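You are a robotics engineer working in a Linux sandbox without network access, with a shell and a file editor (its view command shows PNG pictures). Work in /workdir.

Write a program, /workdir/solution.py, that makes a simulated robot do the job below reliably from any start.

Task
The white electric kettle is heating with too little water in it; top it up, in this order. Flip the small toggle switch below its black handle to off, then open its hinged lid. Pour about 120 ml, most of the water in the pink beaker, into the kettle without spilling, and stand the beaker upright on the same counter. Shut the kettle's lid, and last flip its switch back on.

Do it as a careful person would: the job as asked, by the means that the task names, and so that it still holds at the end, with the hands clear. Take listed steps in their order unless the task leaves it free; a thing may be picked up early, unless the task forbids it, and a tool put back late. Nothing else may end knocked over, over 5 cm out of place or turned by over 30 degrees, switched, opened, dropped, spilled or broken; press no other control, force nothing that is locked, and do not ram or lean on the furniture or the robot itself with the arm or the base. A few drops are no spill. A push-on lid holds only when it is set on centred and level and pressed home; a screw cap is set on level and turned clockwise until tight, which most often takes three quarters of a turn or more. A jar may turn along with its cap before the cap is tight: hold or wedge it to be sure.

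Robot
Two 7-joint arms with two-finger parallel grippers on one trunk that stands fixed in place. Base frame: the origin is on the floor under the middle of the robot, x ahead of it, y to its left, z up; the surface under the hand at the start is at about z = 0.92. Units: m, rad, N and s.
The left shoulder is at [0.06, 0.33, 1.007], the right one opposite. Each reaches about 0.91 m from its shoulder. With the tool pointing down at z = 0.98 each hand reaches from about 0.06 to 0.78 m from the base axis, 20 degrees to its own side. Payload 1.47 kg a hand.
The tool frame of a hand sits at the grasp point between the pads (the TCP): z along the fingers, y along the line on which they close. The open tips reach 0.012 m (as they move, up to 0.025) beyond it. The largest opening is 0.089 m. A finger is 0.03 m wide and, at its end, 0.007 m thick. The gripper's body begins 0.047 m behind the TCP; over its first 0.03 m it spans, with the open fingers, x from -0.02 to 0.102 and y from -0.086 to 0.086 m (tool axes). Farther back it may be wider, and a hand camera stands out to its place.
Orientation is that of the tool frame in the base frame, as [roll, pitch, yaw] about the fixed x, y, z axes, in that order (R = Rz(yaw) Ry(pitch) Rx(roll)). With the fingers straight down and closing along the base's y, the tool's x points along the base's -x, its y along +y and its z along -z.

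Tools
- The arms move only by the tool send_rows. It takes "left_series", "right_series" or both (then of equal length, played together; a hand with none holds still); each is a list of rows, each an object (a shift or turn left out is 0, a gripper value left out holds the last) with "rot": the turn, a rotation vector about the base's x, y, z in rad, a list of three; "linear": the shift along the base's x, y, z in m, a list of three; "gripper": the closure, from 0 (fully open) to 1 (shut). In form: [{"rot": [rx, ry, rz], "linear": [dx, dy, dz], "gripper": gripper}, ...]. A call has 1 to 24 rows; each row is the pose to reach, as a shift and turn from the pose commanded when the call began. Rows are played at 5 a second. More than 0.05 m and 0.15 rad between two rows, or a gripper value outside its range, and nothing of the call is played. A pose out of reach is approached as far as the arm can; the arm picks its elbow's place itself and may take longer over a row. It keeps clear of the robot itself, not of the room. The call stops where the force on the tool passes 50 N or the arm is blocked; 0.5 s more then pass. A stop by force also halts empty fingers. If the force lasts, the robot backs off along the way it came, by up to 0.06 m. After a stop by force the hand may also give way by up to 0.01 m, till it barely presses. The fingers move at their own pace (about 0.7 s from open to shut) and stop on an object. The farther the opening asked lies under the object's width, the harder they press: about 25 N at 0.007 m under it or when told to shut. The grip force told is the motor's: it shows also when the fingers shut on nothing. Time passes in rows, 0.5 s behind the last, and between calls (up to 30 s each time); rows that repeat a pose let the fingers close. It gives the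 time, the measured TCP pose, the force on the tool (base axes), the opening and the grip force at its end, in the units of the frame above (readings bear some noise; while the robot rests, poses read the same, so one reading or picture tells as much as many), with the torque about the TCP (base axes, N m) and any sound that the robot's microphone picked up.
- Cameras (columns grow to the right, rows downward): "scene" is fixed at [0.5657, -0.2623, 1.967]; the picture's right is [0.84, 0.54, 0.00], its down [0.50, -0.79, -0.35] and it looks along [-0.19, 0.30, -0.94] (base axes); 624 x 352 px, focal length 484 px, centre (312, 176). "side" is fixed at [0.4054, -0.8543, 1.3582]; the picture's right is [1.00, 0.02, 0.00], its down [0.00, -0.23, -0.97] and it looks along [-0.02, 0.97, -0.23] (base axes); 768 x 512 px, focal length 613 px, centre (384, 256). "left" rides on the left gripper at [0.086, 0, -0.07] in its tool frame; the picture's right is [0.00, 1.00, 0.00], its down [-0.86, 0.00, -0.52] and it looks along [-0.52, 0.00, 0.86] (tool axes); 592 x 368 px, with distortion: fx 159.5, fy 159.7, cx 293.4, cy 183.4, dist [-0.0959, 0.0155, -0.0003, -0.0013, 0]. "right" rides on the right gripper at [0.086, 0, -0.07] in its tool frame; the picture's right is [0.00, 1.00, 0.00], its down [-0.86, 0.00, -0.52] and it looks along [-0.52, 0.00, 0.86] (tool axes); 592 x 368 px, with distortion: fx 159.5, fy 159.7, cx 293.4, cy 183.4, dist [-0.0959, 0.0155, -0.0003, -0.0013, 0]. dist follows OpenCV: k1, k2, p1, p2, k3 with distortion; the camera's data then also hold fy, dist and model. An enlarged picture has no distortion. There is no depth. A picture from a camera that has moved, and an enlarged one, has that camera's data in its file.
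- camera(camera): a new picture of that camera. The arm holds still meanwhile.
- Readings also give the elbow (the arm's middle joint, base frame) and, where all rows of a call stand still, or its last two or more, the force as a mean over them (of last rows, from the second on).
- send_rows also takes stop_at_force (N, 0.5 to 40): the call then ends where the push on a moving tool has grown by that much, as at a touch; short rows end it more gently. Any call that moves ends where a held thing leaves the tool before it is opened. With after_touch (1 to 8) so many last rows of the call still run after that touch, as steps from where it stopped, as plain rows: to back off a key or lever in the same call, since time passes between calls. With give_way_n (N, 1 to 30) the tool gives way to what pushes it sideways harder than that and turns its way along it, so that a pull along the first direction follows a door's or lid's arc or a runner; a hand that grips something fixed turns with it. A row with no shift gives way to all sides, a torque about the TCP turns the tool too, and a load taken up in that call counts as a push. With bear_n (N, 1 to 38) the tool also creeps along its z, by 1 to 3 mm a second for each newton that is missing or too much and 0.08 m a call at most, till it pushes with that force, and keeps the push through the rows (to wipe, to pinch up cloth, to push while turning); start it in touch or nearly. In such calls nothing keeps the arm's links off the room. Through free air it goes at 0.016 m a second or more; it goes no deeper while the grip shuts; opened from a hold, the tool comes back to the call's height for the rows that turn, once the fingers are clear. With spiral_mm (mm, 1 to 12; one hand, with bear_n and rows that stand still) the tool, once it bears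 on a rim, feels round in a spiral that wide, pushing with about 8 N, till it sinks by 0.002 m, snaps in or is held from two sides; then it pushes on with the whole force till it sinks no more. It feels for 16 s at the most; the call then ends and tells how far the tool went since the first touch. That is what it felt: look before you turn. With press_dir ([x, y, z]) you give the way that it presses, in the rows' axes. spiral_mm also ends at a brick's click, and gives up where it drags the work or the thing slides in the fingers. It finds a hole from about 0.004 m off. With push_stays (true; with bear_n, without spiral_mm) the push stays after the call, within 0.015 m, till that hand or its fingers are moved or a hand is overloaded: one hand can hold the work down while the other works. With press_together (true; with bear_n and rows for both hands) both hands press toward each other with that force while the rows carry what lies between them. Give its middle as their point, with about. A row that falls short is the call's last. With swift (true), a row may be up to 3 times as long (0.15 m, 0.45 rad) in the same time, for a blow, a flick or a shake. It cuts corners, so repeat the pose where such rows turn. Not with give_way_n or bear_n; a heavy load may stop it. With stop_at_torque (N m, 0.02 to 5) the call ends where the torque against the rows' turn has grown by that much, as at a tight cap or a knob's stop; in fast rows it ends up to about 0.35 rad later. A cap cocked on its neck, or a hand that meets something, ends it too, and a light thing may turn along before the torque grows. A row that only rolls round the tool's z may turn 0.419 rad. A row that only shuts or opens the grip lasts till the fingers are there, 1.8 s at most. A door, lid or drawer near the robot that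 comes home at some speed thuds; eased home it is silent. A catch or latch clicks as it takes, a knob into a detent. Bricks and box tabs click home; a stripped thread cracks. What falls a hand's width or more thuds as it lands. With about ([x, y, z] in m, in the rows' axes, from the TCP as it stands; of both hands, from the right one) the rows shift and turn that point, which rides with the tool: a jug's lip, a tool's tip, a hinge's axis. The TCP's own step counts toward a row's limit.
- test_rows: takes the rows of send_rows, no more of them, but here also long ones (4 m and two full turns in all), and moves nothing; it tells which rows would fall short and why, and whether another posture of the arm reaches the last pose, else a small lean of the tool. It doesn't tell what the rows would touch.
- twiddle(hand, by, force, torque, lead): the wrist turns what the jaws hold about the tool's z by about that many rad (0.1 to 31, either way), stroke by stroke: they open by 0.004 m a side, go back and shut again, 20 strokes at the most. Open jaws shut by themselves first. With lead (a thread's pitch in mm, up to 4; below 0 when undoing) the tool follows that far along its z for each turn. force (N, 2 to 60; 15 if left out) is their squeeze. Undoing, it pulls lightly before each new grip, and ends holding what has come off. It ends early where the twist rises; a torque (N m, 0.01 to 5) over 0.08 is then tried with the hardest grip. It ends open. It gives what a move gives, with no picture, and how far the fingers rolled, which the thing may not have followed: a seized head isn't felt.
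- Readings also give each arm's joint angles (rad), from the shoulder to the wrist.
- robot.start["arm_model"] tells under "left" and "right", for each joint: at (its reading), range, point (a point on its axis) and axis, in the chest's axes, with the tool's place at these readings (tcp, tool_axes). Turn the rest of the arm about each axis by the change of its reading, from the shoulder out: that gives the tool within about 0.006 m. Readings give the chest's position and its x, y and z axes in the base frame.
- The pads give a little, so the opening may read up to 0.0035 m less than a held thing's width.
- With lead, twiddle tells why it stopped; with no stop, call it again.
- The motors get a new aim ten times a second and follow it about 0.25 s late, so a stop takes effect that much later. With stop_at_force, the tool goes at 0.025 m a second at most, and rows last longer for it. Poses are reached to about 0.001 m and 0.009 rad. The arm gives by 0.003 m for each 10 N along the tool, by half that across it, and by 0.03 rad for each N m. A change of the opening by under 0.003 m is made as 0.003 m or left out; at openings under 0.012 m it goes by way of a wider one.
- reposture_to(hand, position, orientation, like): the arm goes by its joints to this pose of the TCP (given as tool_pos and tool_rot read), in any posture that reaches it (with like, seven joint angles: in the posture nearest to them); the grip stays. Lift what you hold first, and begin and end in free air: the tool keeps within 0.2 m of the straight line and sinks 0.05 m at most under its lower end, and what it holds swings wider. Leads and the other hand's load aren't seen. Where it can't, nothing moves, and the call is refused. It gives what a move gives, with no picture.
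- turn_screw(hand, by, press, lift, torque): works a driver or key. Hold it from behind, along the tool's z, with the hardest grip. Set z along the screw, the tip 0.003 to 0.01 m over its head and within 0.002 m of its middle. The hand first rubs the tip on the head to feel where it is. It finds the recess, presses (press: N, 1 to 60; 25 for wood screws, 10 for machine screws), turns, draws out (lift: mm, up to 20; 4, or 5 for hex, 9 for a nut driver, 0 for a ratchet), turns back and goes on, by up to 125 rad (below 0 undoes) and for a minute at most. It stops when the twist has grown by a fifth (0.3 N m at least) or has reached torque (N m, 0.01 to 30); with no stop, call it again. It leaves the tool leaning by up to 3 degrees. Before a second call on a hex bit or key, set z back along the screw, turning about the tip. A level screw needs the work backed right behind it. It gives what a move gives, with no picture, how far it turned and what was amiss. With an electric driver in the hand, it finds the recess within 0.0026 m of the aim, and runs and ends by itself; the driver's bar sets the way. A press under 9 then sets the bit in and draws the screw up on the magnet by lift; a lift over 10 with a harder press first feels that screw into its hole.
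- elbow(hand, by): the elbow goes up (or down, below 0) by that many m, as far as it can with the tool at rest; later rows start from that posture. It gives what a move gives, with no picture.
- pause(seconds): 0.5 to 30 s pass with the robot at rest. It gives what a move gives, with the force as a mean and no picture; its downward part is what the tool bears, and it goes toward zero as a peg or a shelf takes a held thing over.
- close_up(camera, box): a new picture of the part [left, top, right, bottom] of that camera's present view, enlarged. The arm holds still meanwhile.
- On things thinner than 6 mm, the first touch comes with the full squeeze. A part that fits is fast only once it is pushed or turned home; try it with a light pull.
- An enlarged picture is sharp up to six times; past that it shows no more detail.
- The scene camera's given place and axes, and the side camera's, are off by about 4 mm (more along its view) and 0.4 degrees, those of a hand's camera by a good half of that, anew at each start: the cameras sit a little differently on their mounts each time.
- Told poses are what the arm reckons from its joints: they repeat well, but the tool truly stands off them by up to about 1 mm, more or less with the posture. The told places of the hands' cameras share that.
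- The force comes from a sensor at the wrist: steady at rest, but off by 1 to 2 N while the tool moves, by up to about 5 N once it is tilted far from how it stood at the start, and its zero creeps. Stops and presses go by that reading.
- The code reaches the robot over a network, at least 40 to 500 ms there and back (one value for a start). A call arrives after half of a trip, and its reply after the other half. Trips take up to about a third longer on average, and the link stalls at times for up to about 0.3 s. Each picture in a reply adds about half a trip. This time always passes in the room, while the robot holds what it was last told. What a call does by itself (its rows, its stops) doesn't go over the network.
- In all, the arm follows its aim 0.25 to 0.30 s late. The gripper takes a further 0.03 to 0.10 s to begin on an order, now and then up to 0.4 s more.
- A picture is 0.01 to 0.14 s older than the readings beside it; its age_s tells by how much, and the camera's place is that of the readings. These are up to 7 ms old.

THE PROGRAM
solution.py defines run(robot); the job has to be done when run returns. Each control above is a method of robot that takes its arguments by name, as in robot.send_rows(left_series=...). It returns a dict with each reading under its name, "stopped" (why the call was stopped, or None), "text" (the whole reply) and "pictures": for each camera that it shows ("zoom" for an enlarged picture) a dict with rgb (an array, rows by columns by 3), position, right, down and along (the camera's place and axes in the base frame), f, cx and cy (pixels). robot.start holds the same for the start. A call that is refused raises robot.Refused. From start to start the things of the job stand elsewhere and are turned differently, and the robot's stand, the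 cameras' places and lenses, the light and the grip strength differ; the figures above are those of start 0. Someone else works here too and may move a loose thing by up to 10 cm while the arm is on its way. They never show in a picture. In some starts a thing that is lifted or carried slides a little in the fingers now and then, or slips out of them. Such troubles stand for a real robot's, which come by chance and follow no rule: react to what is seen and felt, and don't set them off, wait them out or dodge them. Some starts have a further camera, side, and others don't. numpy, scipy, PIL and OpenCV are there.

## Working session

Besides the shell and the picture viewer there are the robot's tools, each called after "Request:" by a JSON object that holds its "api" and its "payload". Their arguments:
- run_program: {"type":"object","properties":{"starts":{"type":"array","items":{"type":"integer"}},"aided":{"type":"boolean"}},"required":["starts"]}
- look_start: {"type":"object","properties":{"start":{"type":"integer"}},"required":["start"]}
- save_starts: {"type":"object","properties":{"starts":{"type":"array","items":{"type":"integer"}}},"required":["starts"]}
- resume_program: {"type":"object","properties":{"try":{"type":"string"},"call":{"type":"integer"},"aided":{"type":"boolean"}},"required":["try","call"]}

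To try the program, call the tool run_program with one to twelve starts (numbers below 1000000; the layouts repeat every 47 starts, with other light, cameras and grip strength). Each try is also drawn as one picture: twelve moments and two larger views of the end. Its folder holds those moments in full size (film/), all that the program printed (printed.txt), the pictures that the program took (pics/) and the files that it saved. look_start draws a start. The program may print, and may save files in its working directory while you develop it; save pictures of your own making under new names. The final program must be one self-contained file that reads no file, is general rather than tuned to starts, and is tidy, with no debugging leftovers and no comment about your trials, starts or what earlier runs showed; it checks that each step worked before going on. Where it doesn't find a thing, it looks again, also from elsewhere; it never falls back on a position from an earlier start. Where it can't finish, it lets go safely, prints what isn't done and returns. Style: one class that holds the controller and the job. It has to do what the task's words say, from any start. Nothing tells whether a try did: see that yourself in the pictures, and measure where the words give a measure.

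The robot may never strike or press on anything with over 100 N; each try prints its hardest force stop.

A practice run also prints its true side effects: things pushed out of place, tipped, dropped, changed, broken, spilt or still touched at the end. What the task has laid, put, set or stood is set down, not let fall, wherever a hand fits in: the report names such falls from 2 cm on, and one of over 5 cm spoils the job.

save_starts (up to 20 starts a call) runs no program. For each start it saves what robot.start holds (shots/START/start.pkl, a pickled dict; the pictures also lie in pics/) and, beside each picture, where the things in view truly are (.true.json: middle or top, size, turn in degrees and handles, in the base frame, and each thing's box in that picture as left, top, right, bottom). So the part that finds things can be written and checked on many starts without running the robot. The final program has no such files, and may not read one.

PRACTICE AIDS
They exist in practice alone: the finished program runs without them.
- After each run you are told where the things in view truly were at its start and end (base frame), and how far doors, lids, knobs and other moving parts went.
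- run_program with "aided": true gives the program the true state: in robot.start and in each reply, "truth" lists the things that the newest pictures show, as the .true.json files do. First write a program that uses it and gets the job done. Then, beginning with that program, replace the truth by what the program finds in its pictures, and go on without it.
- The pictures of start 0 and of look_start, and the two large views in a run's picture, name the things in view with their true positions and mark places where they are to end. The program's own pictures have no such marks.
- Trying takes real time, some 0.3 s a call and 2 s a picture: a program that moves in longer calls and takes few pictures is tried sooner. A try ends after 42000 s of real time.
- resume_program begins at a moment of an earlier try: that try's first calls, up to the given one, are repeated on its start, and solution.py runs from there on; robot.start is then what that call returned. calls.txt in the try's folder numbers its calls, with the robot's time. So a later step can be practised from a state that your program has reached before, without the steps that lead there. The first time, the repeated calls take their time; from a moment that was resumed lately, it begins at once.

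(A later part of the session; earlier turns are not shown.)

```bash
cd /workdir; ls; ls src dev runs; cat src/00_head.py src/10_robot.py
```

```text
dev
pics
runs
shots
solution.py
src
start0
dev:
base.py
body.py
e1.py
e2.py
e3.py
e4.py
grid.py
m.png
mont.py
off.py
ortho.py
p1.py
p2.py
p2b.py
p3.py
summ.py
tile.py

runs:
004_start0
005_start0
006_start0
007_start0
008_start0
008_start15

src:
00_head.py
10_robot.py
20_model.py
40_paths.py
"""Top up the electric kettle: switch off, lid open, pour 120 ml, lid shut, switch on."""
import itertools

import cv2
import numpy as np
from scipy import ndimage
from scipy.optimize import brentq, least_squares
from scipy.spatial.transform import Rotation

UP = np.array([0.0, 0.0, 1.0])
COUNTER = 0.92
WANTED_ML = 120.0

# The hand: largest opening, and how far the last wrist joint lies behind the TCP.
SPAN, WRIST = 0.089, 0.247
HANDS = ("left", "right")
PARKED = {hand: np.array([-0.15, -0.6, 0.0, 1.15, 0.0, 1.5, 0.0]) for hand in HANDS}

# The kettle, from its axis. "Ahead" is toward the spout; heights are in the base frame.
FOOT_R, BASE_R, BASE_Z = 0.078, 0.092, COUNTER + 0.023
RIM_R, RIM_Z, SPOUT_AHEAD = 0.060, COUNTER + 0.212, 0.079
LID_R, LID_Z, LID_AHEAD, LID_OPEN = 0.0585, COUNTER + 0.215, 0.043, np.radians(82)
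HINGE_AHEAD = -0.0615
KNOB_R, KNOB_Z, KNOB_AHEAD = 0.012, COUNTER + 0.237, 0.013
HANDLE_AHEAD = -0.127

# Its switch: a paddle on a pivot, down when on. Lengths run outward from the pivot.
SWITCH_BEARING, SWITCH_THROW = np.radians(120), np.radians(14)
PIVOT_R, PIVOT_Z = 0.073, COUNTER + 0.038
PADDLE_IN, PADDLE_OUT, PADDLE_HALF, PADDLE_TOP, LAMP_AT = 0.025, 0.055, 0.013, 0.003, 0.036

# The beaker: height, outer radii at rim and foot, thickness of wall and bottom.
CUP_H, CUP_R, CUP_FOOT_R, CUP_WALL, CUP_FLOOR = 0.095, 0.036, 0.0265, 0.0015, 0.003


class KettleJob:
    """The controller and the job. A pose is (position, rotation matrix); angles are in rad."""

    class Failed(Exception):
        """A step could not be done."""

    def __init__(self, robot):
        self.robot = robot
        self.now = dict(robot.start)
        self.random = np.random.default_rng(0)
        chest = np.array(robot.start["chest position"])
        self.arms = {hand: self.load_arm(robot.start["arm_model"][hand], chest) for hand in HANDS}
        self.kettle, self.kettle_yaw, self.lid_angle = None, None, 0.0
        self.cup = None

    # ------------------------------------------------------------------ readings and moves

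    def call(self, control, **arguments):
        reply = getattr(self.robot, control)(**arguments)
        self.now.update(reply)
        return reply

    def pose(self, hand):
        rotation = Rotation.from_euler("xyz", self.now[f"{hand}_tool_rot"])
        return np.array(self.now[f"{hand}_tool_pos"]), rotation.as_matrix()

    def joints(self, hand):
        return np.array(self.now[f"{hand}_joint angles"])

    def width(self, hand):
        return float(np.clip(self.now[f"{hand}_width"], 0, SPAN))

    def force(self, hand):
        return np.array(self.now[f"{hand}_wrist_force"])

    def send(self, hand, poses, start=None, width=None, **how):
        """Play these poses as rows from the commanded pose start; tell why they were stopped."""
        start = start or self.pose(hand)
        grip = {} if width is None else {"gripper": float(np.clip(1 - width / SPAN, 0, 1))}
        for first in range(0, len(poses), 24):
            part = poses[first:first + 24]
            rows = [{"linear": (position - start[0]).tolist(),
                     "rot": Rotation.from_matrix(rotation @ start[1].T).as_rotvec().tolist(), **grip}
                    for position, rotation in part]
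            stopped = self.call("send_rows", **{f"{hand}_series": rows}, **how)["stopped"]
            if stopped:
                return stopped
            start = part[-1]
        return None

    def paced(self, start, corners, step, spin):
        """Rows through these poses, none longer than step or turning more than spin."""
        rows = []
        for corner in corners:
            angle = Rotation.from_matrix(corner[1] @ start[1].T).magnitude()
            steps = max(np.linalg.norm(corner[0] - start[0]) / step, angle / spin, 1)
            rows += self.blend(start, corner, int(np.ceil(steps - 1e-6)))
            start = corner
        return rows

    def move(self, hand, *corners, step=0.025, spin=0.09, width=None):
        """Go through free air by straight lines, and make sure that the hand got there."""
        stopped = self.send(hand, self.paced(self.pose(hand), corners, step, spin), width=width)
        if stopped or np.linalg.norm(self.pose(hand)[0] - corners[-1][0]) > 0.008:
            raise self.Failed(f"the {hand} hand did not get where it was sent ({stopped})")

    def grip(self, hand, width, **how):
        self.send(hand, [self.pose(hand)] * 4, width=width, **how)

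    def route(self, hand, goal):
        """Postures that lead to goal with room to spare when the joints turn evenly, or None."""
        start, balls = self.joints(hand), self.hand_balls(self.width(hand))
        need = min(0.025, 0.7 * self.clearance(hand, np.array([start, goal]), balls).min())
        middle = 0.5 * (start + goal)
        raised = np.concatenate([middle[:1], PARKED[hand][1:4], middle[4:]])
        ways = [[], [raised], [PARKED[hand]]]
        ways += [[self.random.normal(raised, 0.4)] for _ in range(40)]
        arm = self.arms[hand]
        for way in ways:
            stops = [start] + [np.clip(via, arm["low"], arm["high"]) for via in way] + [goal]
            line = np.vstack([np.linspace(a, b, 30) for a, b in zip(stops, stops[1:])])
            if self.clearance(hand, line, balls).min() >= need - 0.001:
                return [q for a, b in zip(stops, stops[1:])
                        for q in np.linspace(a, b, 1 + max(1, int(np.ceil(abs(b - a).max() / 1.2))))[1:]]
        return None

    def reposture(self, hand, goal):
        """Take the empty hand to this posture. False if there is no way."""
        if np.abs(goal - self.joints(hand)).max() < 0.03:
            return True
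        for joints in self.route(hand, goal) or []:
            position, rotation = self.forward(hand, joints)[:2]
            try:
                reply = self.call("reposture_to", hand=hand, position=position.tolist(), like=joints.tolist(),
                                  orientation=Rotation.from_matrix(rotation).as_euler("xyz").tolist())
            except self.robot.Refused as why:
                print("DBG refused", why)
                return False
            if reply["stopped"] or np.abs(joints - self.joints(hand)).max() > 0.4:
                print("DBG off", reply["stopped"], joints, self.joints(hand))
                return False
        return np.abs(goal - self.joints(hand)).max() < 0.4

    def park(self, hand):
        if not any(self.reposture(hand, PARKED[hand]) for _ in range(3)):
            raise self.Failed(f"the {hand} arm can't get out of the way")

    def begin(self, hand, ways):
        """Bring the arm to the start of the best way that it can get to; give that way's note."""
        for _, note, trail in ways[:6]:
            if self.reposture(hand, trail[0]):
                return note
        raise self.Failed(f"there is no clear way for the {hand} arm")
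```

```bash
cd /workdir; cat src/20_model.py src/40_paths.py
```

```text
    # ------------------------------------------------------------------ geometry

    @staticmethod
    def turn(axis, angle):
        return Rotation.from_rotvec(np.asarray(axis) * angle).as_matrix()

    @staticmethod
    def heading(angle):
        return np.stack([np.cos(angle), np.sin(angle), np.zeros_like(angle, dtype=float)], -1)

    @classmethod
    def aim(cls, yaw, pitch, roll=0.0):
        """Tool rotation: fingers along yaw and pitched down, camera on top at no roll."""
        z = cls.heading(yaw) * np.cos(pitch) - UP * np.sin(pitch)
        x = cls.heading(yaw) * np.sin(pitch) + UP * np.cos(pitch)
        return np.column_stack([x, np.cross(z, x), z]) @ cls.turn(UP, roll)

    @classmethod
    def swing(cls, pose, point, axis, angle):
        """The pose turned about the line through point."""
        turn = cls.turn(axis, angle)
        return point + turn @ (pose[0] - point), turn @ pose[1]

    @staticmethod
    def backed(pose, back, up=0.0):
        """The pose drawn back along the fingers and raised."""
        return pose[0] - pose[1][:, 2] * back + UP * up, pose[1]

    @classmethod
    def blend(cls, start, end, steps):
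        """Evenly spaced poses after start, up to end."""
        spin = Rotation.from_matrix(end[1] @ start[1].T).as_rotvec()
        return [(start[0] + (end[0] - start[0]) * t, cls.turn(spin, t) @ start[1])
                for t in np.arange(1, steps + 1) / steps]

    @property
    def ahead(self):
        return self.heading(self.kettle_yaw)

    @property
    def hinge(self):
        """A point on the lid's hinge, and the axis about which it opens."""
        return self.on_kettle(HINGE_AHEAD, 0, LID_Z), np.cross(self.ahead, UP)

    @property
    def pivot(self):
        """The switch's pivot, its outward direction, and the axis about which it goes on."""
        out = self.heading(self.kettle_yaw + SWITCH_BEARING)
        return self.kettle + out * PIVOT_R + UP * PIVOT_Z, out, np.cross(UP, out)

    def on_kettle(self, ahead, across, height):
        parts = (ahead, self.ahead), (across, np.cross(self.ahead, UP)), (height, UP)
        return self.kettle + sum(np.multiply.outer(size, axis) for size, axis in parts)

    def on_lid(self, ahead, across, height, angle):
        point, axis = self.hinge
        return point + (self.on_kettle(ahead, across, height) - point) @ self.turn(axis, angle).T

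    def on_switch(self, outward, across, above, angle):
        point, out, axis = self.pivot
        parts = (outward, out), (across, axis), (above, UP)
        flat = sum(np.multiply.outer(size, way) for size, way in parts)
        return point + flat @ self.turn(axis, angle).T

    # ------------------------------------------------------------------ arm model

    def load_arm(self, model, chest):
        axes = np.array(model["axis"])
        axes /= np.linalg.norm(axes, axis=1, keepdims=True)
        cross = np.array([np.cross(np.eye(3), axis) for axis in axes])
        low, high = np.array(model["range"]).T
        low, high = low + 0.1, high - 0.1
        low[5], high[5], high[3] = -1.25, 2.65, 2.66  # wrist not folded up, elbow not straight
        return dict(at=np.array(model["at"]), axes=axes, cross=cross, low=low, high=high,
                    points=np.array(model["point"]) + chest, tcp=np.array(model["tcp"]) + chest,
                    tool=Rotation.from_matrix(np.array(model["tool_axes"]).T).as_matrix())

    def forward(self, hand, joints):
        """Tool position and rotation, joint points and joint axes, for rows of joint angles."""
        arm = self.arms[hand]
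        angle = (joints - arm["at"])[..., None, None]
        steps = (np.eye(3) + np.sin(angle) * arm["cross"]
                 + (1 - np.cos(angle)) * (arm["cross"] @ arm["cross"]))
        rot, shift, points, axes = np.eye(3), np.zeros(joints.shape[:-1] + (3,)), [], []
        for i, (point, axis) in enumerate(zip(arm["points"], arm["axes"])):
            points.append(rot @ point + shift)
            rot = rot @ steps[..., i, :, :]
            shift = points[-1] - rot @ point
            axes.append(rot @ axis)
        return rot @ arm["tcp"] + shift, rot @ arm["tool"], np.stack(points, -2), np.stack(axes, -2)

    def inverse(self, hand, position, rotation, joints, rounds):
        """Joint angles reached by the least motion, as the arm does it, and what is missed."""
        arm = self.arms[hand]
        for i in range(rounds + 1):
            tcp, tool, points, axes = self.forward(hand, joints)
            spin = Rotation.from_matrix(rotation @ tool.transpose(0, 2, 1)).as_rotvec()
            error = np.hstack([position - tcp, 0.25 * spin])
            if i == rounds:
                return joints, np.linalg.norm(error, axis=1)
            jac = np.concatenate([np.cross(axes, tcp[:, None] - points), 0.25 * axes], 2)
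            normal = jac.transpose(0, 2, 1) @ jac + 1e-4 * np.eye(6)
            step = (jac @ np.linalg.solve(normal, error[..., None]))[..., 0]
            step *= 0.4 / np.maximum(np.abs(step).max(1, keepdims=True), 0.4)
            joints = np.clip(joints + step, arm["low"], arm["high"])

    @staticmethod
    def hand_balls(width):
        """Balls (x, y, z, radius) in the tool frame that cover the gripper at this opening."""
        shut, half = 1 - width / SPAN, width / 2
        tip = 0.012 + 0.013 * np.sqrt(shut)
        balls = [(0, 0, -0.068, 0.023), (0.092, 0, -0.080, 0.019), (0.062, 0, -0.098, 0.012)]
        for s in (-1, 1):
            for x in (-0.011, 0.011):
                balls += [(x, s * (half + 0.0035), tip - 0.004, 0.0045),
                          (x * 0.85, s * (half + 0.006), tip - 0.014, 0.0065),
                          (x * 0.85, s * (half + 0.006), tip - 0.028, 0.0065)]
            balls += [(0, s * (half + 0.009), tip - 0.046, 0.013),
                      (0, s * (0.077 - 0.034 * shut ** 1.5), -0.064 + 0.027 * shut, 0.011),
                      (0, s * (0.064 - 0.030 * shut ** 1.2), -0.048 + 0.015 * shut, 0.011),
                      (0, s * 0.031, -0.068, 0.023), (0, s * 0.026, -0.098, 0.030),
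                      (0, s * 0.019, -0.128, 0.036),
                      (-0.038, s * 0.010, -0.097, 0.017), (-0.038, s * 0.010, -0.114, 0.017)]
        return np.array(balls)

    def body(self, hand, joints, tool_balls):
        """Centres and radii of the balls over the arm (from the shoulder out) and the hand."""
        tcp, tool, points, axes = self.forward(hand, joints)
        shoulder, elbow, wrist = points[..., 1, :], points[..., 3, :], points[..., 5, :]
        fore, side, back = axes[..., 4, :], -axes[..., 5, :], -tool[..., 2]
        fore = fore * np.sign(((wrist - elbow) * fore).sum(-1, keepdims=True))
        links = [(0.5 * (shoulder + elbow), 0.08), (elbow, 0.085),
                 (wrist - 0.31 * fore, 0.06), (wrist - 0.25 * fore, 0.055),
                 (wrist - 0.19 * fore, 0.05), (wrist - 0.13 * fore + 0.03 * side, 0.042),
                 (wrist - 0.07 * fore + 0.058 * side, 0.035), (wrist + 0.055 * side, 0.045),
                 (wrist, 0.045), (0.5 * (wrist + tcp + WRIST * back), 0.045),
                 (tcp + WRIST * back, 0.047), (tcp + 0.205 * back, 0.043), (tcp + 0.165 * back, 0.042)]
        held = tcp[..., None, :] + tool_balls[:, :3] @ np.swapaxes(tool, -1, -2)
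        return ((np.stack([centre for centre, _ in links], -2), np.array([r for _, r in links])),
                (held, tool_balls[:, 3]))

    # ------------------------------------------------------------------ clearance

    @staticmethod
    def outside(*excess):
        """Signed distance to a solid, from how far a point lies beyond each of its bounds."""
        excess = np.stack(np.broadcast_arrays(*excess))
        return np.linalg.norm(np.maximum(excess, 0), axis=0) + np.minimum(excess.max(0), 0)

    def room_gap(self, centres, mind_cup):
        """Distance from these points to the kettle, the beaker and what stands round them."""
        off, z = centres - self.kettle, centres[..., 2]
        x, y = off[..., 0], off[..., 1]
        ahead, across, radial = off @ self.ahead, off @ self.hinge[1], np.hypot(x, y)
        wall = FOOT_R + (RIM_R - FOOT_R) * np.clip((z - BASE_Z) / (RIM_Z - BASE_Z), 0, 1)
        point, axis = self.hinge
        lid = (centres - point) @ self.turn(axis, self.lid_angle) + point - self.kettle
        gaps = [z - COUNTER,
                self.outside(radial - BASE_R, z - BASE_Z),
                self.outside(radial - wall, z - RIM_Z),
                self.outside(np.hypot(ahead - 0.055, across) - 0.024, abs(z - RIM_Z + 0.02) - 0.02),
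                self.outside(abs(ahead + 0.1) - 0.04, abs(across) - 0.013, z - RIM_Z + 0.01),
                self.outside(np.hypot(lid[..., 0], lid[..., 1]) - LID_R, lid @ self.ahead - LID_AHEAD,
                             abs(lid[..., 2] - LID_Z) - 0.005),
                # Kept free for the wall and for the appliances in the kettle's row.
                0.18 - x,
                self.outside(-0.21 - x, 0.17 - y, z - COUNTER - 0.13),
                self.outside(-0.10 - x, y + 0.25, z - COUNTER - 0.33),
                self.outside(0.72 - abs(y), z - COUNTER - 0.30)]
        if mind_cup and self.cup is not None:
            to_cup = np.linalg.norm(centres[..., :2] - self.cup[:2], axis=-1)
            gaps.append(self.outside(to_cup - CUP_R, z - COUNTER - CUP_H))
        return np.min(gaps, 0)

    def clearance(self, hand, joints, tool_balls, mind_cup=True, other=None):
        """Least free space round arm and hand beyond their margins, for rows of joint angles."""
        (arm, arm_r), (tool, tool_r) = self.body(hand, joints, tool_balls)
        gaps = [self.room_gap(tool, mind_cup) - tool_r,
                self.room_gap(arm, True) - arm_r - 0.008,
                arm[..., 2] - arm_r - COUNTER - 0.05]  # low things lie about on the counter
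        both, both_r = np.concatenate([arm, tool], -2), np.concatenate([arm_r, tool_r])
        gaps.append(np.hypot(both[..., 0] + 0.095, both[..., 1]) - both_r - 0.045)  # the trunk
        shoulder = self.arms[hand]["points"][1]
        for centre, radius in (shoulder, 0.11), (arm[..., :1, :], 0.09), (arm[..., 1:2, :], 0.09):
            gaps.append(np.linalg.norm(both[..., 7:, :] - centre, axis=-1) - both_r[7:] - radius)
        gaps = np.min([gap.min(-1) for gap in gaps], 0)
        name = "left" if hand == "right" else "right"
        other = other or (self.joints(name), self.hand_balls(min(self.width(name), SPAN)))
        (arm, arm_r), (tool, tool_r) = self.body(name, *other)
        rest = np.vstack([arm, tool, self.arms[name]["points"][1]])
        rest_r = np.concatenate([arm_r + 0.01, tool_r, [0.12]])
        flat = both.reshape(-1, 3)
        apart = np.sqrt(np.maximum((flat ** 2).sum(1)[:, None] + (rest ** 2).sum(1) - 2 * flat @ rest.T, 0))
        apart = (apart - rest_r).min(1).reshape(both.shape[:-1]) - both_r
        return np.minimum(gaps, apart.min(-1) - 0.012)

    # ------------------------------------------------------------------ planning

    def trace(self, hand, paths, joints):
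        """The joint angles along each path from these postures, and whether it can be followed."""
        trail, good = [], np.ones(len(joints), bool)
        for step in zip(*paths):
            position, rotation = (np.array(part) for part in zip(*step))
            moved, missed = self.inverse(hand, position, rotation, joints, 3)
            good &= (missed < 0.002) & (np.abs(moved - joints).max(1) < 0.7)
            trail.append(joints := moved)
        return np.stack(trail, 1), good

    def postures(self, hand, poses, count=14):
        """Differing postures for each pose: the pose's index and the joint angles."""
        arm = self.arms[hand]
        seeds = self.random.uniform(arm["low"], arm["high"], (len(poses), count, 7))
        seeds[..., :4] = self.random.normal(PARKED[hand][:4], (0.7, 0.5, 0.6, 0.4), seeds[..., :4].shape)
        seeds[:, 0] = self.joints(hand)
        index = np.repeat(np.arange(len(poses)), count)
        position, rotation = (np.array(part)[index] for part in zip(*poses))
        joints, missed = self.inverse(hand, position, rotation, seeds.reshape(-1, 7), 22)
        return index[missed < 5e-4], joints[missed < 5e-4]

    def rate(self, hand, trail, gap):
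        """What a way costs: little room, joints near their ends, and fast turning joints."""
        arm = self.arms[hand]
        slack = np.minimum(trail - arm["low"], arm["high"] - trail).min((1, 2))
        jerk = np.abs(np.diff(trail, axis=1)).max((1, 2), initial=0)
        travel = np.abs(trail[:, 0] - self.joints(hand)).sum(1)
        return (3 * np.exp(-gap / 0.006) + 3 * np.maximum(0.25 - slack, 0)
                + 1.5 * np.maximum(jerk - 0.25, 0) + 0.03 * travel)

    def plan(self, hand, options, balls, gaps=None, count=14):
        """Rank ways to follow one of the options (cost, path, note): (cost, note, joint trail)."""
        index, joints = self.postures(hand, [path[0] for _, path, _ in options], count)
        if not len(index):
            return []
        trail, good = self.trace(hand, [options[i][1] for i in index], joints)
        index, trail = index[good], trail[good]
        if not len(index):
            return []
        gap = np.array([gaps(options[i][2], way) if gaps else self.clearance(hand, way, balls).min()
                        for i, way in zip(index, trail)])
        cost = self.rate(hand, trail, gap) + [options[i][0] for i in index]
        self.dbg = [(cost[k], gap[k], options[index[k]][2], trail[k]) for k in np.argsort(cost)]
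        return [(cost[k], options[index[k]][2], trail[k]) for k in np.argsort(cost) if gap[k] > 0.002]

    # ------------------------------------------------------------------ poses and paths

    def through(self, *stops):
        """A path for planning: the first pose, then (pose, steps) for each leg."""
        path = [stops[0]]
        for pose, steps in stops[1:]:
            path += self.blend(path[-1], pose, steps)
        return path

    def pinch_pose(self, askew, pitch, flipped):
        """Pads on both sides of the lowered paddle, their low corner clear of the counter."""
        rotation = self.aim(self.kettle_yaw + SWITCH_BEARING - np.pi + askew, pitch, np.pi * flipped)
        inward = np.cross(rotation[:, 1], UP) * (1 if flipped else -1)
        corner = self.on_switch(0.042, 0, 0, SWITCH_THROW) + inward * np.interp(pitch, [0.6, 1.6], [0.003, -0.018])
        corner[2] = COUNTER + np.interp(pitch, [0.6, 1.6], [0.010, 0.018])
        low_edge = 0.015 if flipped else -0.015
        return corner - rotation @ [low_edge, 0, 0.0235], rotation

    def switch_off_path(self, note):
        pinch = self.pinch_pose(*note)
        return self.through(self.backed(pinch, 0.06, 0.09), (self.backed(pinch, 0.06, 0.03), 2),
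                            (pinch, 3), (self.backed(pinch, 0, 0.012), 1))

    def knob_pose(self, yaw, pitch, angle):
        """Pads on both sides of the knob, with the lid open by angle."""
        yaw += self.kettle_yaw - np.pi / 2
        rotation = self.aim(yaw, pitch)
        corner = self.on_kettle(KNOB_AHEAD, 0, KNOB_Z - 0.012) + 0.004 * self.heading(yaw)
        return self.swing((corner - rotation @ [-0.015, 0, 0.0235], rotation), *self.hinge, angle)

    def spout_pose(self, yaw, pitch):
        """The shut fingers laid across the tip of the spout."""
        yaw += self.kettle_yaw - np.pi / 2
        rotation = self.aim(yaw, pitch, -np.pi / 2)
        touch = self.on_kettle(SPOUT_AHEAD - 0.006, 0, RIM_Z) + 0.002 * self.heading(yaw)
        return touch - rotation @ [0, -0.007, 0.024], rotation

    @classmethod
    def cup_in_hand(cls, pitch):
        """The pose of the beaker's rim in the tool frame, for a grip pitched down so far."""
        rotation = cls.aim(0.0, pitch).T
        return np.array([0, 0, 0.008]) + 0.037 * rotation[:, 2], rotation

    @staticmethod
    def holding(cup_pose, in_hand):
        """The tool pose that gives the held beaker this pose."""
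        rotation = cup_pose[1] @ in_hand[1].T
        return cup_pose[0] - rotation @ in_hand[0], rotation

    def upright(self, place, yaw, lift=0.0):
        """The pose of the beaker's rim when it stands at place, or hangs so far over it."""
        return np.array([place[0], place[1], COUNTER + CUP_H + lift]), self.turn(UP, yaw)

    def pouring(self, yaw, toward, tilt):
        """The pose of the beaker's rim when it is tilted over the open kettle."""
        way = self.heading(yaw + toward)
        height = np.interp(np.degrees(tilt), [0, 20, 40, 60, 90], [0.112, 0.102, 0.074, 0.060, 0.055])
        lip = self.on_kettle(0.012, 0, RIM_Z + height) - 0.010 * way
        return self.swing((lip - CUP_R * way, self.turn(UP, yaw)), lip, np.cross(UP, way), tilt)

    def carrying(self, place, grip_yaw, pour_yaw, toward):
        """The poses of the beaker's rim between its place and the kettle."""
        ready = self.pouring(pour_yaw, toward, 0.0)
        lift = ready[0][2] - COUNTER - CUP_H
        before = self.kettle + 0.07 * self.ahead - 0.15 * self.hinge[1]
        return [self.upright(place, grip_yaw, 0.08), self.upright(place, grip_yaw, 0.16),
                self.upright(before, pour_yaw, lift), ready]

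    @staticmethod
    def cup_balls(in_hand):
        """Balls in the tool frame that cover the held beaker."""
        ring = [(np.cos(a), np.sin(a)) for a in np.arange(10) * np.pi / 5]
        points = [((radius - 0.008) * c, (radius - 0.008) * s, -depth) for c, s in ring
                  for depth in np.linspace(0.005, CUP_H - 0.005, 6)
                  for radius in [np.interp(depth, [0, CUP_H], [CUP_R, CUP_FOOT_R])]]
        return np.column_stack([in_hand[0] + np.array(points) @ in_hand[1].T, np.full(len(points), 0.009)])

    def grip_path(self, place, yaw, pitch):
        grip = self.holding(self.upright(place, yaw), self.cup_in_hand(pitch))
        return self.through(self.backed(grip, 0.07, 0.09), (self.backed(grip, 0.07, 0.01), 2), (grip, 2))

    def pour_path(self, start, place, grip_yaw, pour_yaw, toward, in_hand):
        corners = [self.holding(pose, in_hand) for pose in self.carrying(place, grip_yaw, pour_yaw, toward)]
        return self.through(start, *zip(corners, (2, 2, 7, 4)))[1:] + [
            self.holding(self.pouring(pour_yaw, toward, tilt), in_hand) for tilt in np.radians(range(8, 89, 8))]
```

```bash
cd /workdir; cat dev/e4.py dev/off.py dev/p1.py dev/p2.py dev/p3.py dev/ortho.py dev/tile.py
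```

```text
class Dev(KettleJob):
    def __init__(s,robot):
        super().__init__(robot); s.T={}; s.note(robot.start); s.n=0
    def note(s,o):
        for t in o.get('truth') or []: s.T[t['name']]=t
    def call(s,c,**k):
        s.n+=1; o=super().call(c,**k); s.note(o); return o
    def show(s,h,tag=''):
        r=s.now; k=s.T['electric kettle']
        print(s.n,tag,'t',r['time_s'],r[h+'_tool_pos'],'F',r[h+'_wrist_force'],'w',r[h+'_width'],'Fo',r[('left' if h=='right' else 'right')+'_wrist_force'],'K',k['centre'],k['yaw'],k['tilt'],'lid',s.T['electric kettle lid']['now'],r['stopped'] or '')
    def sync(s):
        k=s.T['electric kettle']; s.kettle_yaw=np.radians(k['yaw'])+np.pi
        s.kettle=np.array([*k['centre'][:2],0])+.031*s.ahead; s.cup=np.array([*s.T['pink plastic beaker']['centre'][:2],0])
    def go(s):
        rad=np.radians; s.sync()
        for h in HANDS: s.park(h)
        angs=rad(np.arange(8,81,8)); opts=[]
        for y,p in itertools.product(rad([0,10,20]),rad([25,35])):
            k=s.knob_pose(y,p,0); e=s.knob_pose(y,p,angs[-1])
            path=s.through(s.backed(k,.06,.07),(s.backed(k,.06,.02),1),(k,2))+[s.knob_pose(y,p,a) for a in angs]+s.blend(e,(e[0]+[-.06,-.025,.03],e[1]),2)
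            opts.append((abs(y-.17),path,(y,p)))
        balls=s.hand_balls(.045); far=balls[balls[:,2]<-.03]
        def gaps(note,way):
            g=[]
            for a,q in zip([0]*4+list(angs)+[angs[-1]]*2,way):
                s.lid_angle=a; g.append(s.clearance('right',q[None],far)[0])
            s.lid_angle=0; return min(g)
        y,p=s.begin('right',s.plan('right',opts,None,gaps)); k=s.knob_pose(y,p,0); print(np.degrees([y,p]),s.joints('right'))
        s.move('right',s.backed(k,.06,.02),width=.045); s.move('right',k,step=.01)
        o2=[]
        for a,b in itertools.product(rad([-35,-45,-55]),rad([20,30])):
            t=s.spout_pose(a,b); o2.append((0,s.through(s.backed(t,.05,.07),(s.backed(t,.05,.02),1),(t,2)),(a,b)))
        b2=s.hand_balls(0); b2=b2[b2[:,2]<-.03]
        a,b=s.begin('left',s.plan('left',o2,b2)); t=s.spout_pose(a,b); print(np.degrees([a,b]),s.joints('left'),t[0])
        s.move('left',s.backed(t,.05,.02),width=0.0); s.move('left',s.backed(t,0,.008),step=.01); s.show('left','over')
        s.send('left',[s.pose('left')]*10,bear_n=15,press_dir=[0,0,-1],push_stays=True); s.show('left','bear')
        s.grip('right',.012,give_way_n=4); s.show('right','grip')
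        if s.robot.start['time_s']==0: s.call('camera',camera='side')
        g=s.pose('right'); base=g
        for d in (1,2,3,4,5,6,8,10,13,16):
            tgt=s.swing(g,*s.hinge,rad(d)); s.send('right',[tgt],start=base); base=tgt; s.show('right',d)
        s.move('left',s.backed(t,.02,.015),s.backed(t,.08,.05)); s.show('right','left off')
        for d in (40,60,80):
            tgt=s.swing(g,*s.hinge,rad(d)); s.send('right',s.paced(base,[s.swing(g,*s.hinge,rad(x)) for x in np.linspace(d-20,d,5)[1:]],.01,.09),start=base); base=tgt; s.show('right',d)
        s.grip('right',.045); e=s.pose('right'); s.move('right',(e[0]+[-.06,-.025,.03],e[1])); s.show('right','free')
def run(robot): Dev(robot).go()
"""offline harness"""
import pickle,json,glob,sys,time,numpy as np
def build(extra=''):
    ns={}; exec(compile(''.join(open(f).read() for f in sorted(glob.glob('/workdir/src/*.py')))+extra,'sol','exec'),ns); return ns
def truth(s):
    T={}
    for f in glob.glob(f'/workdir/shots/{s}/pics/*.true.json'):
        for t in json.load(open(f))['things']: T.setdefault(t['name'],t)
    return T
def start(s): return pickle.load(open(f'/workdir/shots/{s}/start.pkl','rb'))
STARTS=[s for s in range(47) if s!=8]
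class Fake:
    class Refused(Exception): pass
    def __init__(s,n): s.start=start(n)
import sys; sys.path.insert(0,'dev')
from off import *
ns=build(); J=ns['KettleJob']; PARKED=ns['PARKED']; import itertools
rad=np.radians
def job(s):
    j=J(Fake(s)); T=truth(s); j.kettle=np.array([*np.array(T['kettle base']['centre'][:2]),0]) if 0 else np.array([T['electric kettle']['centre'][0],T['electric kettle']['centre'][1]+.031,0]); j.kettle_yaw=np.pi/2
    j.cup=np.array([*T['pink plastic beaker']['centre'][:2],0])
    for h in('left','right'): j.now[h+'_joint angles']=PARKED[h]
    return j
if __name__=='__main__':
  j=job(0); print([j.forward(h,PARKED[h])[0] for h in('left','right')])
  for s in STARTS:
    j=job(s); t=time.time(); out=[]
    for h in('right','left'):
        opts=[(0.5*abs(a)+.3*f,j.switch_off_path((a,p,f)),(a,p,f)) for a in rad([-55,-42,-30,-15,0,15,30,42]) for p,f in[(rad(30),0),(rad(38),0),(rad(70),1),(rad(80),1),(rad(90),1)]]
        j.dbg=[]; w=j.plan(h,opts,j.hand_balls(.045),count=8)
        out.append(f"{h[0]} c{j.dbg[0][0]:.2f} g{j.dbg[0][1]*1e3:.0f} {np.degrees(j.dbg[0][2][:2]).round()}" if j.dbg else 'none')
    print(s,(j.cup-j.kettle)[:2].round(2),out,f'{time.time()-t:.1f}')
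import sys; sys.path.insert(0,'dev')
from p1 import *
seen=set()
for s in STARTS:
    j=job(s); key=tuple(j.kettle.round(2))
    if key in seen and s not in (21,1,30): continue
    seen.add(key); t=time.time()
    opts=[]
    angs=rad(np.arange(8,81,8))
    for y,p in itertools.product(rad([0,10,20]),rad([25,35])):
        k=j.knob_pose(y,p,0); e=j.knob_pose(y,p,angs[-1])
        path=j.through(j.backed(k,.06,.07),(j.backed(k,.06,.02),1),(k,2))+[j.knob_pose(y,p,a) for a in angs]+j.blend(e,(e[0]+[-.06,-.025,.03],e[1]),2)
        opts.append((0,path,(y,p)))
    balls=j.hand_balls(.045); far=balls[balls[:,2]<-.03]
    def gaps(note,way):
        g=[]
        for a,q in zip([0]*4+list(angs)+[angs[-1]]*2,way):
            j.lid_angle=a; g.append(j.clearance('right',q[None],far)[0])
        j.lid_angle=0; return min(g)
    j.plan('right',opts,None,gaps); R=j.dbg
    res=[]
    for c,g,n,tr in R[:12]:
        o2=[]
        for y,p in itertools.product(rad([-25,-35,-45,-55]),rad([15,25,35])):
            k=j.spout_pose(y,p); o2.append((0,j.through(j.backed(k,.05,.07),(j.backed(k,.05,.02),1),(k,2)),(y,p)))
        b2=j.hand_balls(0); b2=b2[b2[:,2]<-.03]
        j.now['right_joint angles']=tr[3]; j.now['right_width']=.045; j.dbg=[]
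        j.plan('left',o2,b2,count=6); j.now['right_joint angles']=PARKED['right']
        if j.dbg: res.append((c+j.dbg[0][0],g,j.dbg[0][1],np.degrees(n).round(),np.degrees(j.dbg[0][2]).round(),tr[3].round(1)))
    res.sort(key=lambda r:r[0])
    print(s,key[:2],len(R),[f'c{r[0]:.2f} g{r[1]*1e3:.0f} g{r[2]*1e3:.0f} {r[3]} {r[4]} {r[5]}' for r in res[:1]],f'{time.time()-t:.1f}')
import sys; sys.path.insert(0,'dev')
from p1 import *
for s in STARTS[::2]+[43,41,15]:
    j=job(s); t=time.time(); j.lid_angle=rad(82)
    sh=j.arms['left']['points'][1]; bear=np.arctan2(*(j.cup-sh)[1::-1])
    opts=[]
    for gy,p,py,tw in itertools.product(bear+rad([-20,0,20,40]),rad([25,30]),rad([-30,-45,-60,-75]),rad([-45,-60,-75])):
        g=j.grip_path(j.cup,gy,p); ih=j.cup_in_hand(p)
        opts.append((0,g+j.pour_path(g[-1],j.cup,gy,py,tw,ih),(gy-bear,p,py,tw)))
    op=j.hand_balls(.089); cl=j.hand_balls(.066)
    def gaps(n,way):
        cup=j.cup; a=j.clearance('left',way[:5],op,mind_cup=False).min(); j.cup=None
        b=j.clearance('left',way[5:],np.vstack([cl,j.cup_balls(j.cup_in_hand(n[1]))])).min(); j.cup=cup
        return min(a,b)
    j.dbg=[]; j.plan('left',opts,None,gaps,count=6); R=j.dbg
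    print(s,j.kettle[:2].round(2),j.cup[:2],len(R),[f'c{r[0]:.2f} g{r[1]*1e3:.0f} {np.degrees(r[2]).round()}' for r in R[:2]],R[0][3][4].round(1) if R else '',f'{time.time()-t:.1f}')
import json,cv2,numpy as np
def load(f):
    c={k:(np.array(v) if isinstance(v,list) else v) for k,v in json.load(open(f[:-4]+'.json')).items()}; c['rgb']=cv2.imread(f)[:,:,::-1].copy(); return c
def proj(c,P):
    d=np.asarray(P)-c['position']; z=d@c['along']; x,y=(d@c['right'])/z,(d@c['down'])/z
    if 'dist' in c:
        k=c['dist']; r2=x*x+y*y; g=1+k[0]*r2+k[1]*r2*r2
        x,y=x*g+2*k[2]*x*y+k[3]*(r2+2*x*x),y*g+k[2]*(r2+2*y*y)+2*k[3]*x*y
    return np.stack([c['cx']+c['f']*x,c['cy']+c.get('fy',c['f'])*y],-1)
def ortho(c,o,e1,e2,half,N=600,tick=.01,gam=.6):
    a=np.linspace(-half,half,N); P=np.array(o)+a[None,:,None]*np.array(e1)+a[:,None,None]*np.array(e2)
    u=proj(c,P).astype(np.float32)-.5
    im=cv2.remap(c['rgb'][:,:,::-1],u[...,0],u[...,1],cv2.INTER_LINEAR); im=(255*(im/255.)**gam).astype(np.uint8); ov=im.copy()
    for t in np.arange(-round(half/tick),round(half/tick)+1)*tick:
        i=int(round((t+half)/(2*half)*(N-1))); col=(0,0,255) if abs(t)<1e-9 else (0,200,0)
        cv2.line(ov,(i,0),(i,N),col,1); cv2.line(ov,(0,i),(N,i),col,1)
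        cv2.putText(im,f'{t*1000:.0f}',(i+1,10),0,.33,(0,255,255),1); cv2.putText(im,f'{t*1000:.0f}',(0,i-1),0,.33,(0,255,255),1)
    return cv2.addWeighted(im,.75,ov,.25,0)
import sys,cv2,numpy as np
out=sys.argv[1]; n=int(sys.argv[2]); W=int(sys.argv[3]); fs=sys.argv[4:]
ims=[]
for f in fs:
    im=cv2.imread(f); im=cv2.resize(im,(W,int(im.shape[0]*W/im.shape[1])),interpolation=cv2.INTER_CUBIC if W>im.shape[1] else cv2.INTER_AREA)
    lab=f.split('/'); lab=(lab[1]+' ' if len(lab)>2 else '')+lab[-1][:-4]
    cv2.putText(im,lab,(5,14),0,0.45,(0,255,255),1); ims.append(im)
rows=[]
for i in range(0,len(ims),n):
    r=ims[i:i+n]; h=max(x.shape[0] for x in r)
    r=[np.pad(x,((0,h-x.shape[0]),(0,0),(0,0))) for x in r]
    while len(r)<n: r.append(r[0]*0)
    rows.append(np.hstack(r))
cv2.imwrite(out,np.vstack(rows))
```

View /workdir/start0/pics/000_scene.png

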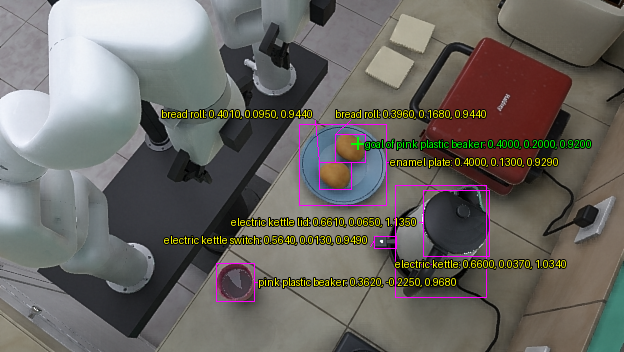

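View /workdir/start0/pics/000_side.png

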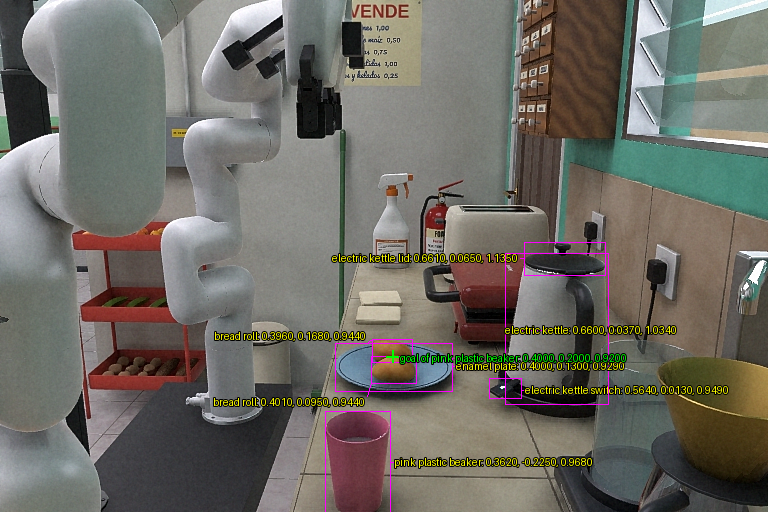

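```bash
cd /workdir; cat runs/008_start0/printed.txt; ls runs/008_start0 runs/008_start0/pics; cat runs/008_start0/calls.txt; cat shots/0/pics/000_scene.true.json | head -c 3500
```

```text
[10. 25.] [-1.155 -0.387  1.646  1.641 -0.262  0.436  0.724]
[-55.  20.] [-0.185 -0.122  0.141  1.874  1.286  0.983  0.014] [0.64958472 0.15587456 1.14678633]
13 over t 24.5 [0.6499, 0.1557, 1.1547] F [-1.1, 2.0, -0.2] w 0.0 Fo [0.3, 0.1, -0.1] K [0.66, 0.037, 1.034] -90.0 0 lid -0.0 
14 bear t 27.1 [0.6495, 0.1564, 1.1487] F [-3.5, 2.8, 15.0] w 0.0 Fo [0.0, 0.0, 0.0] K [0.66, 0.037, 1.034] -90.0 0 lid -0.0 
15 grip t 28.8 [0.6489, 0.0785, 1.1682] F [0.7, 1.9, 0.2] w 0.0236 Fo [-3.6, 2.6, 15.0] K [0.66, 0.036, 1.034] -90.0 0 lid 0.0 
17 1 t 29.8 [0.6489, 0.0784, 1.1682] F [0.0, 2.5, -1.3] w 0.0236 Fo [-3.1, 2.3, 14.6] K [0.66, 0.036, 1.034] -90.0 0 lid 0.1 
18 2 t 30.8 [0.6489, 0.0785, 1.1683] F [0.0, 2.6, -4.2] w 0.0236 Fo [-3.3, 2.5, 14.8] K [0.66, 0.036, 1.034] -90.0 0 lid 0.1 
19 3 t 31.6 [0.6489, 0.0782, 1.1685] F [-0.9, 2.2, -6.5] w 0.0236 Fo [-2.8, 2.4, 14.8] K [0.66, 0.036, 1.034] -90.0 0 lid 0.1 
20 4 t 32.4 [0.6491, 0.0778, 1.1689] F [-1.6, 2.8, -9.1] w 0.0236 Fo [-2.9, 2.2, 15.1] K [0.66, 0.036, 1.034] -90.0 0 lid 0.2 
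21 5 t 33.2 [0.649, 0.077, 1.169] F [1.3, 4.3, -10.0] w 0.0236 Fo [-1.9, 1.6, 15.1] K [0.66, 0.036, 1.034] -90.0 0 lid 0.2 
22 6 t 34.1 [0.649, 0.0767, 1.1692] F [1.7, 4.4, -11.2] w 0.0236 Fo [-1.8, 1.4, 15.1] K [0.66, 0.036, 1.034] -90.0 0 lid 0.2 
23 8 t 35.0 [0.6493, 0.0721, 1.1803] F [-1.7, -0.9, 1.4] w 0.0236 Fo [-0.4, 1.2, 14.8] K [0.661, 0.036, 1.034] -90.0 0 lid 8.5 
24 10 t 35.8 [0.6492, 0.0709, 1.182] F [0.5, -0.5, 2.8] w 0.0236 Fo [-0.9, 1.2, 14.8] K [0.661, 0.036, 1.034] -90.0 0 lid 10.0 
25 13 t 36.7 [0.6494, 0.0688, 1.1846] F [1.8, 0.6, 2.4] w 0.0236 Fo [-1.1, 1.2, 14.8] K [0.661, 0.036, 1.034] -90.0 0 lid 12.4 
26 16 t 37.5 [0.6494, 0.0666, 1.1873] F [1.2, 0.4, 2.3] w 0.0236 Fo [-1.0, 1.1, 14.9] K [0.661, 0.036, 1.034] -90.0 0 lid 15.0 
Traceback (most recent call last):
  File "solution.py", line 525, in run
    def run(robot): Dev(robot).go()
                    ~~~~~~~~~~~~~^^
  File "solution.py", line 521, in go
    s.move('left',s.backed(t,.02,.015),s.backed(t,.08,.05)); s.show('right','left off')
    ~~~~~~^^^^^^^^^^^^^^^^^^^^^^^^^^^^^^^^^^^^^^^^^^^^^^^^^
  File "solution.py", line 100, in move
    raise self.Failed(f"the {hand} hand did not get where it was sent ({stopped})")
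<run_path>.KettleJob.Failed: the left hand did not get where it was sent (None)
runs/008_start0:
calls.txt
film
film.png
pics
printed.txt
solution.py

runs/008_start0/pics:
000_left.json
000_left.png
000_right.json
000_right.png
000_scene.json
000_scene.png
000_side.json
000_side.png
020_side.json
020_side.png
1 1.7 s reposture_to
2 3.5 s reposture_to
3 5.2 s reposture_to
4 7.3 s reposture_to
5 9.5 s reposture_to
6 12.3 s reposture_to
7 14.2 s reposture_to
8 16.2 s send_rows
9 18.4 s send_rows
10 20.1 s reposture_to
11 21.6 s reposture_to
12 22.6 s send_rows
13 24.5 s send_rows
14 27.1 s send_rows
15 28.8 s send_rows
16 28.9 s camera
17 29.8 s send_rows
18 30.8 s send_rows
19 31.6 s send_rows
20 32.4 s send_rows
21 33.2 s send_rows
22 34.1 s send_rows
23 35.0 s send_rows
24 35.8 s send_rows
25 36.7 s send_rows
26 37.5 s send_rows
27 39.4 s send_rows
{"time_s": 0.0, "things": [{"name": "electric kettle switch", "centre": [0.564, 0.013, 0.949], "handles": [[0.559, 0.01, 0.951]], "moves": "turns", "axis": [0.5, -0.87, 0.0], "pivot": [0.597, 0.032, 0.958], "now": 14.0, "shut_open": [0.0, 14.0], "box": [374, 236, 396, 248]}, {"name": "electric kettle lid", "centre": [0.661, 0.065, 1.135], "handles": [[0.66, 0.081, 1.158]], "moves": "turns", "axis": [1.0, 0.0, 0.0], "pivot": [0.66, 0.006, 1.135], "now": -0.0, "shut_open": [0.0, 82.0], "box": [423, 190, 489, 256]}, {"name": "pink plastic beaker", "centre": [0.362, -0.225, 0.968], "size": [0.072, 0.072, 0.095], "yaw": -80.0, "tilt": 0, "foot_top_z": [0.92, 1.015], "box": [216, 263, 254, 301]}, {"name": "electric kettle", "centre": [0.66, 0.037, 1.034], "size": [0.219, 0.156, 0.196], "yaw": -90.0, "tilt": 0, "foot_top_z": [0.936, 1.132], "handles": [[0.66, -0.057, 1.049]], "box": [395, 185, 486, 297]}, {"name": "street counter",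 "top": [0.4, 0.2, 0.92], "size": [1.24, 0.18], "yaw": 90.0}, {"name": "bread roll", "centre": [0.396, 0.168, 0.944], "corners": [[0.366, 0.185, 0.954], [0.375, 0.145, 0.94], [0.427, 0.152, 0.941], [0.414, 0.195, 0.943]], "top_z": 0.964, "box": [335, 134, 365, 162]}, {"name": "bread roll", "centre": [0.401, 0.095, 0.944], "corners": [[0.371, 0.075, 0.942], [0.428, 0.073, 0.939], [0.431, 0.113, 0.943], [0.376, 0.115, 0.94]], "top_z": 0.964, "box": [319, 162, 351, 189]}, {"name": "enamel plate", "centre": [0.4, 0.13, 0.929], "size": [0.2, 0.2, 0.018], "yaw": 90.0, "tilt": 0, "foot_top_z": [0.92, 0.938], "box": [299, 124, 386, 205]}]}
```

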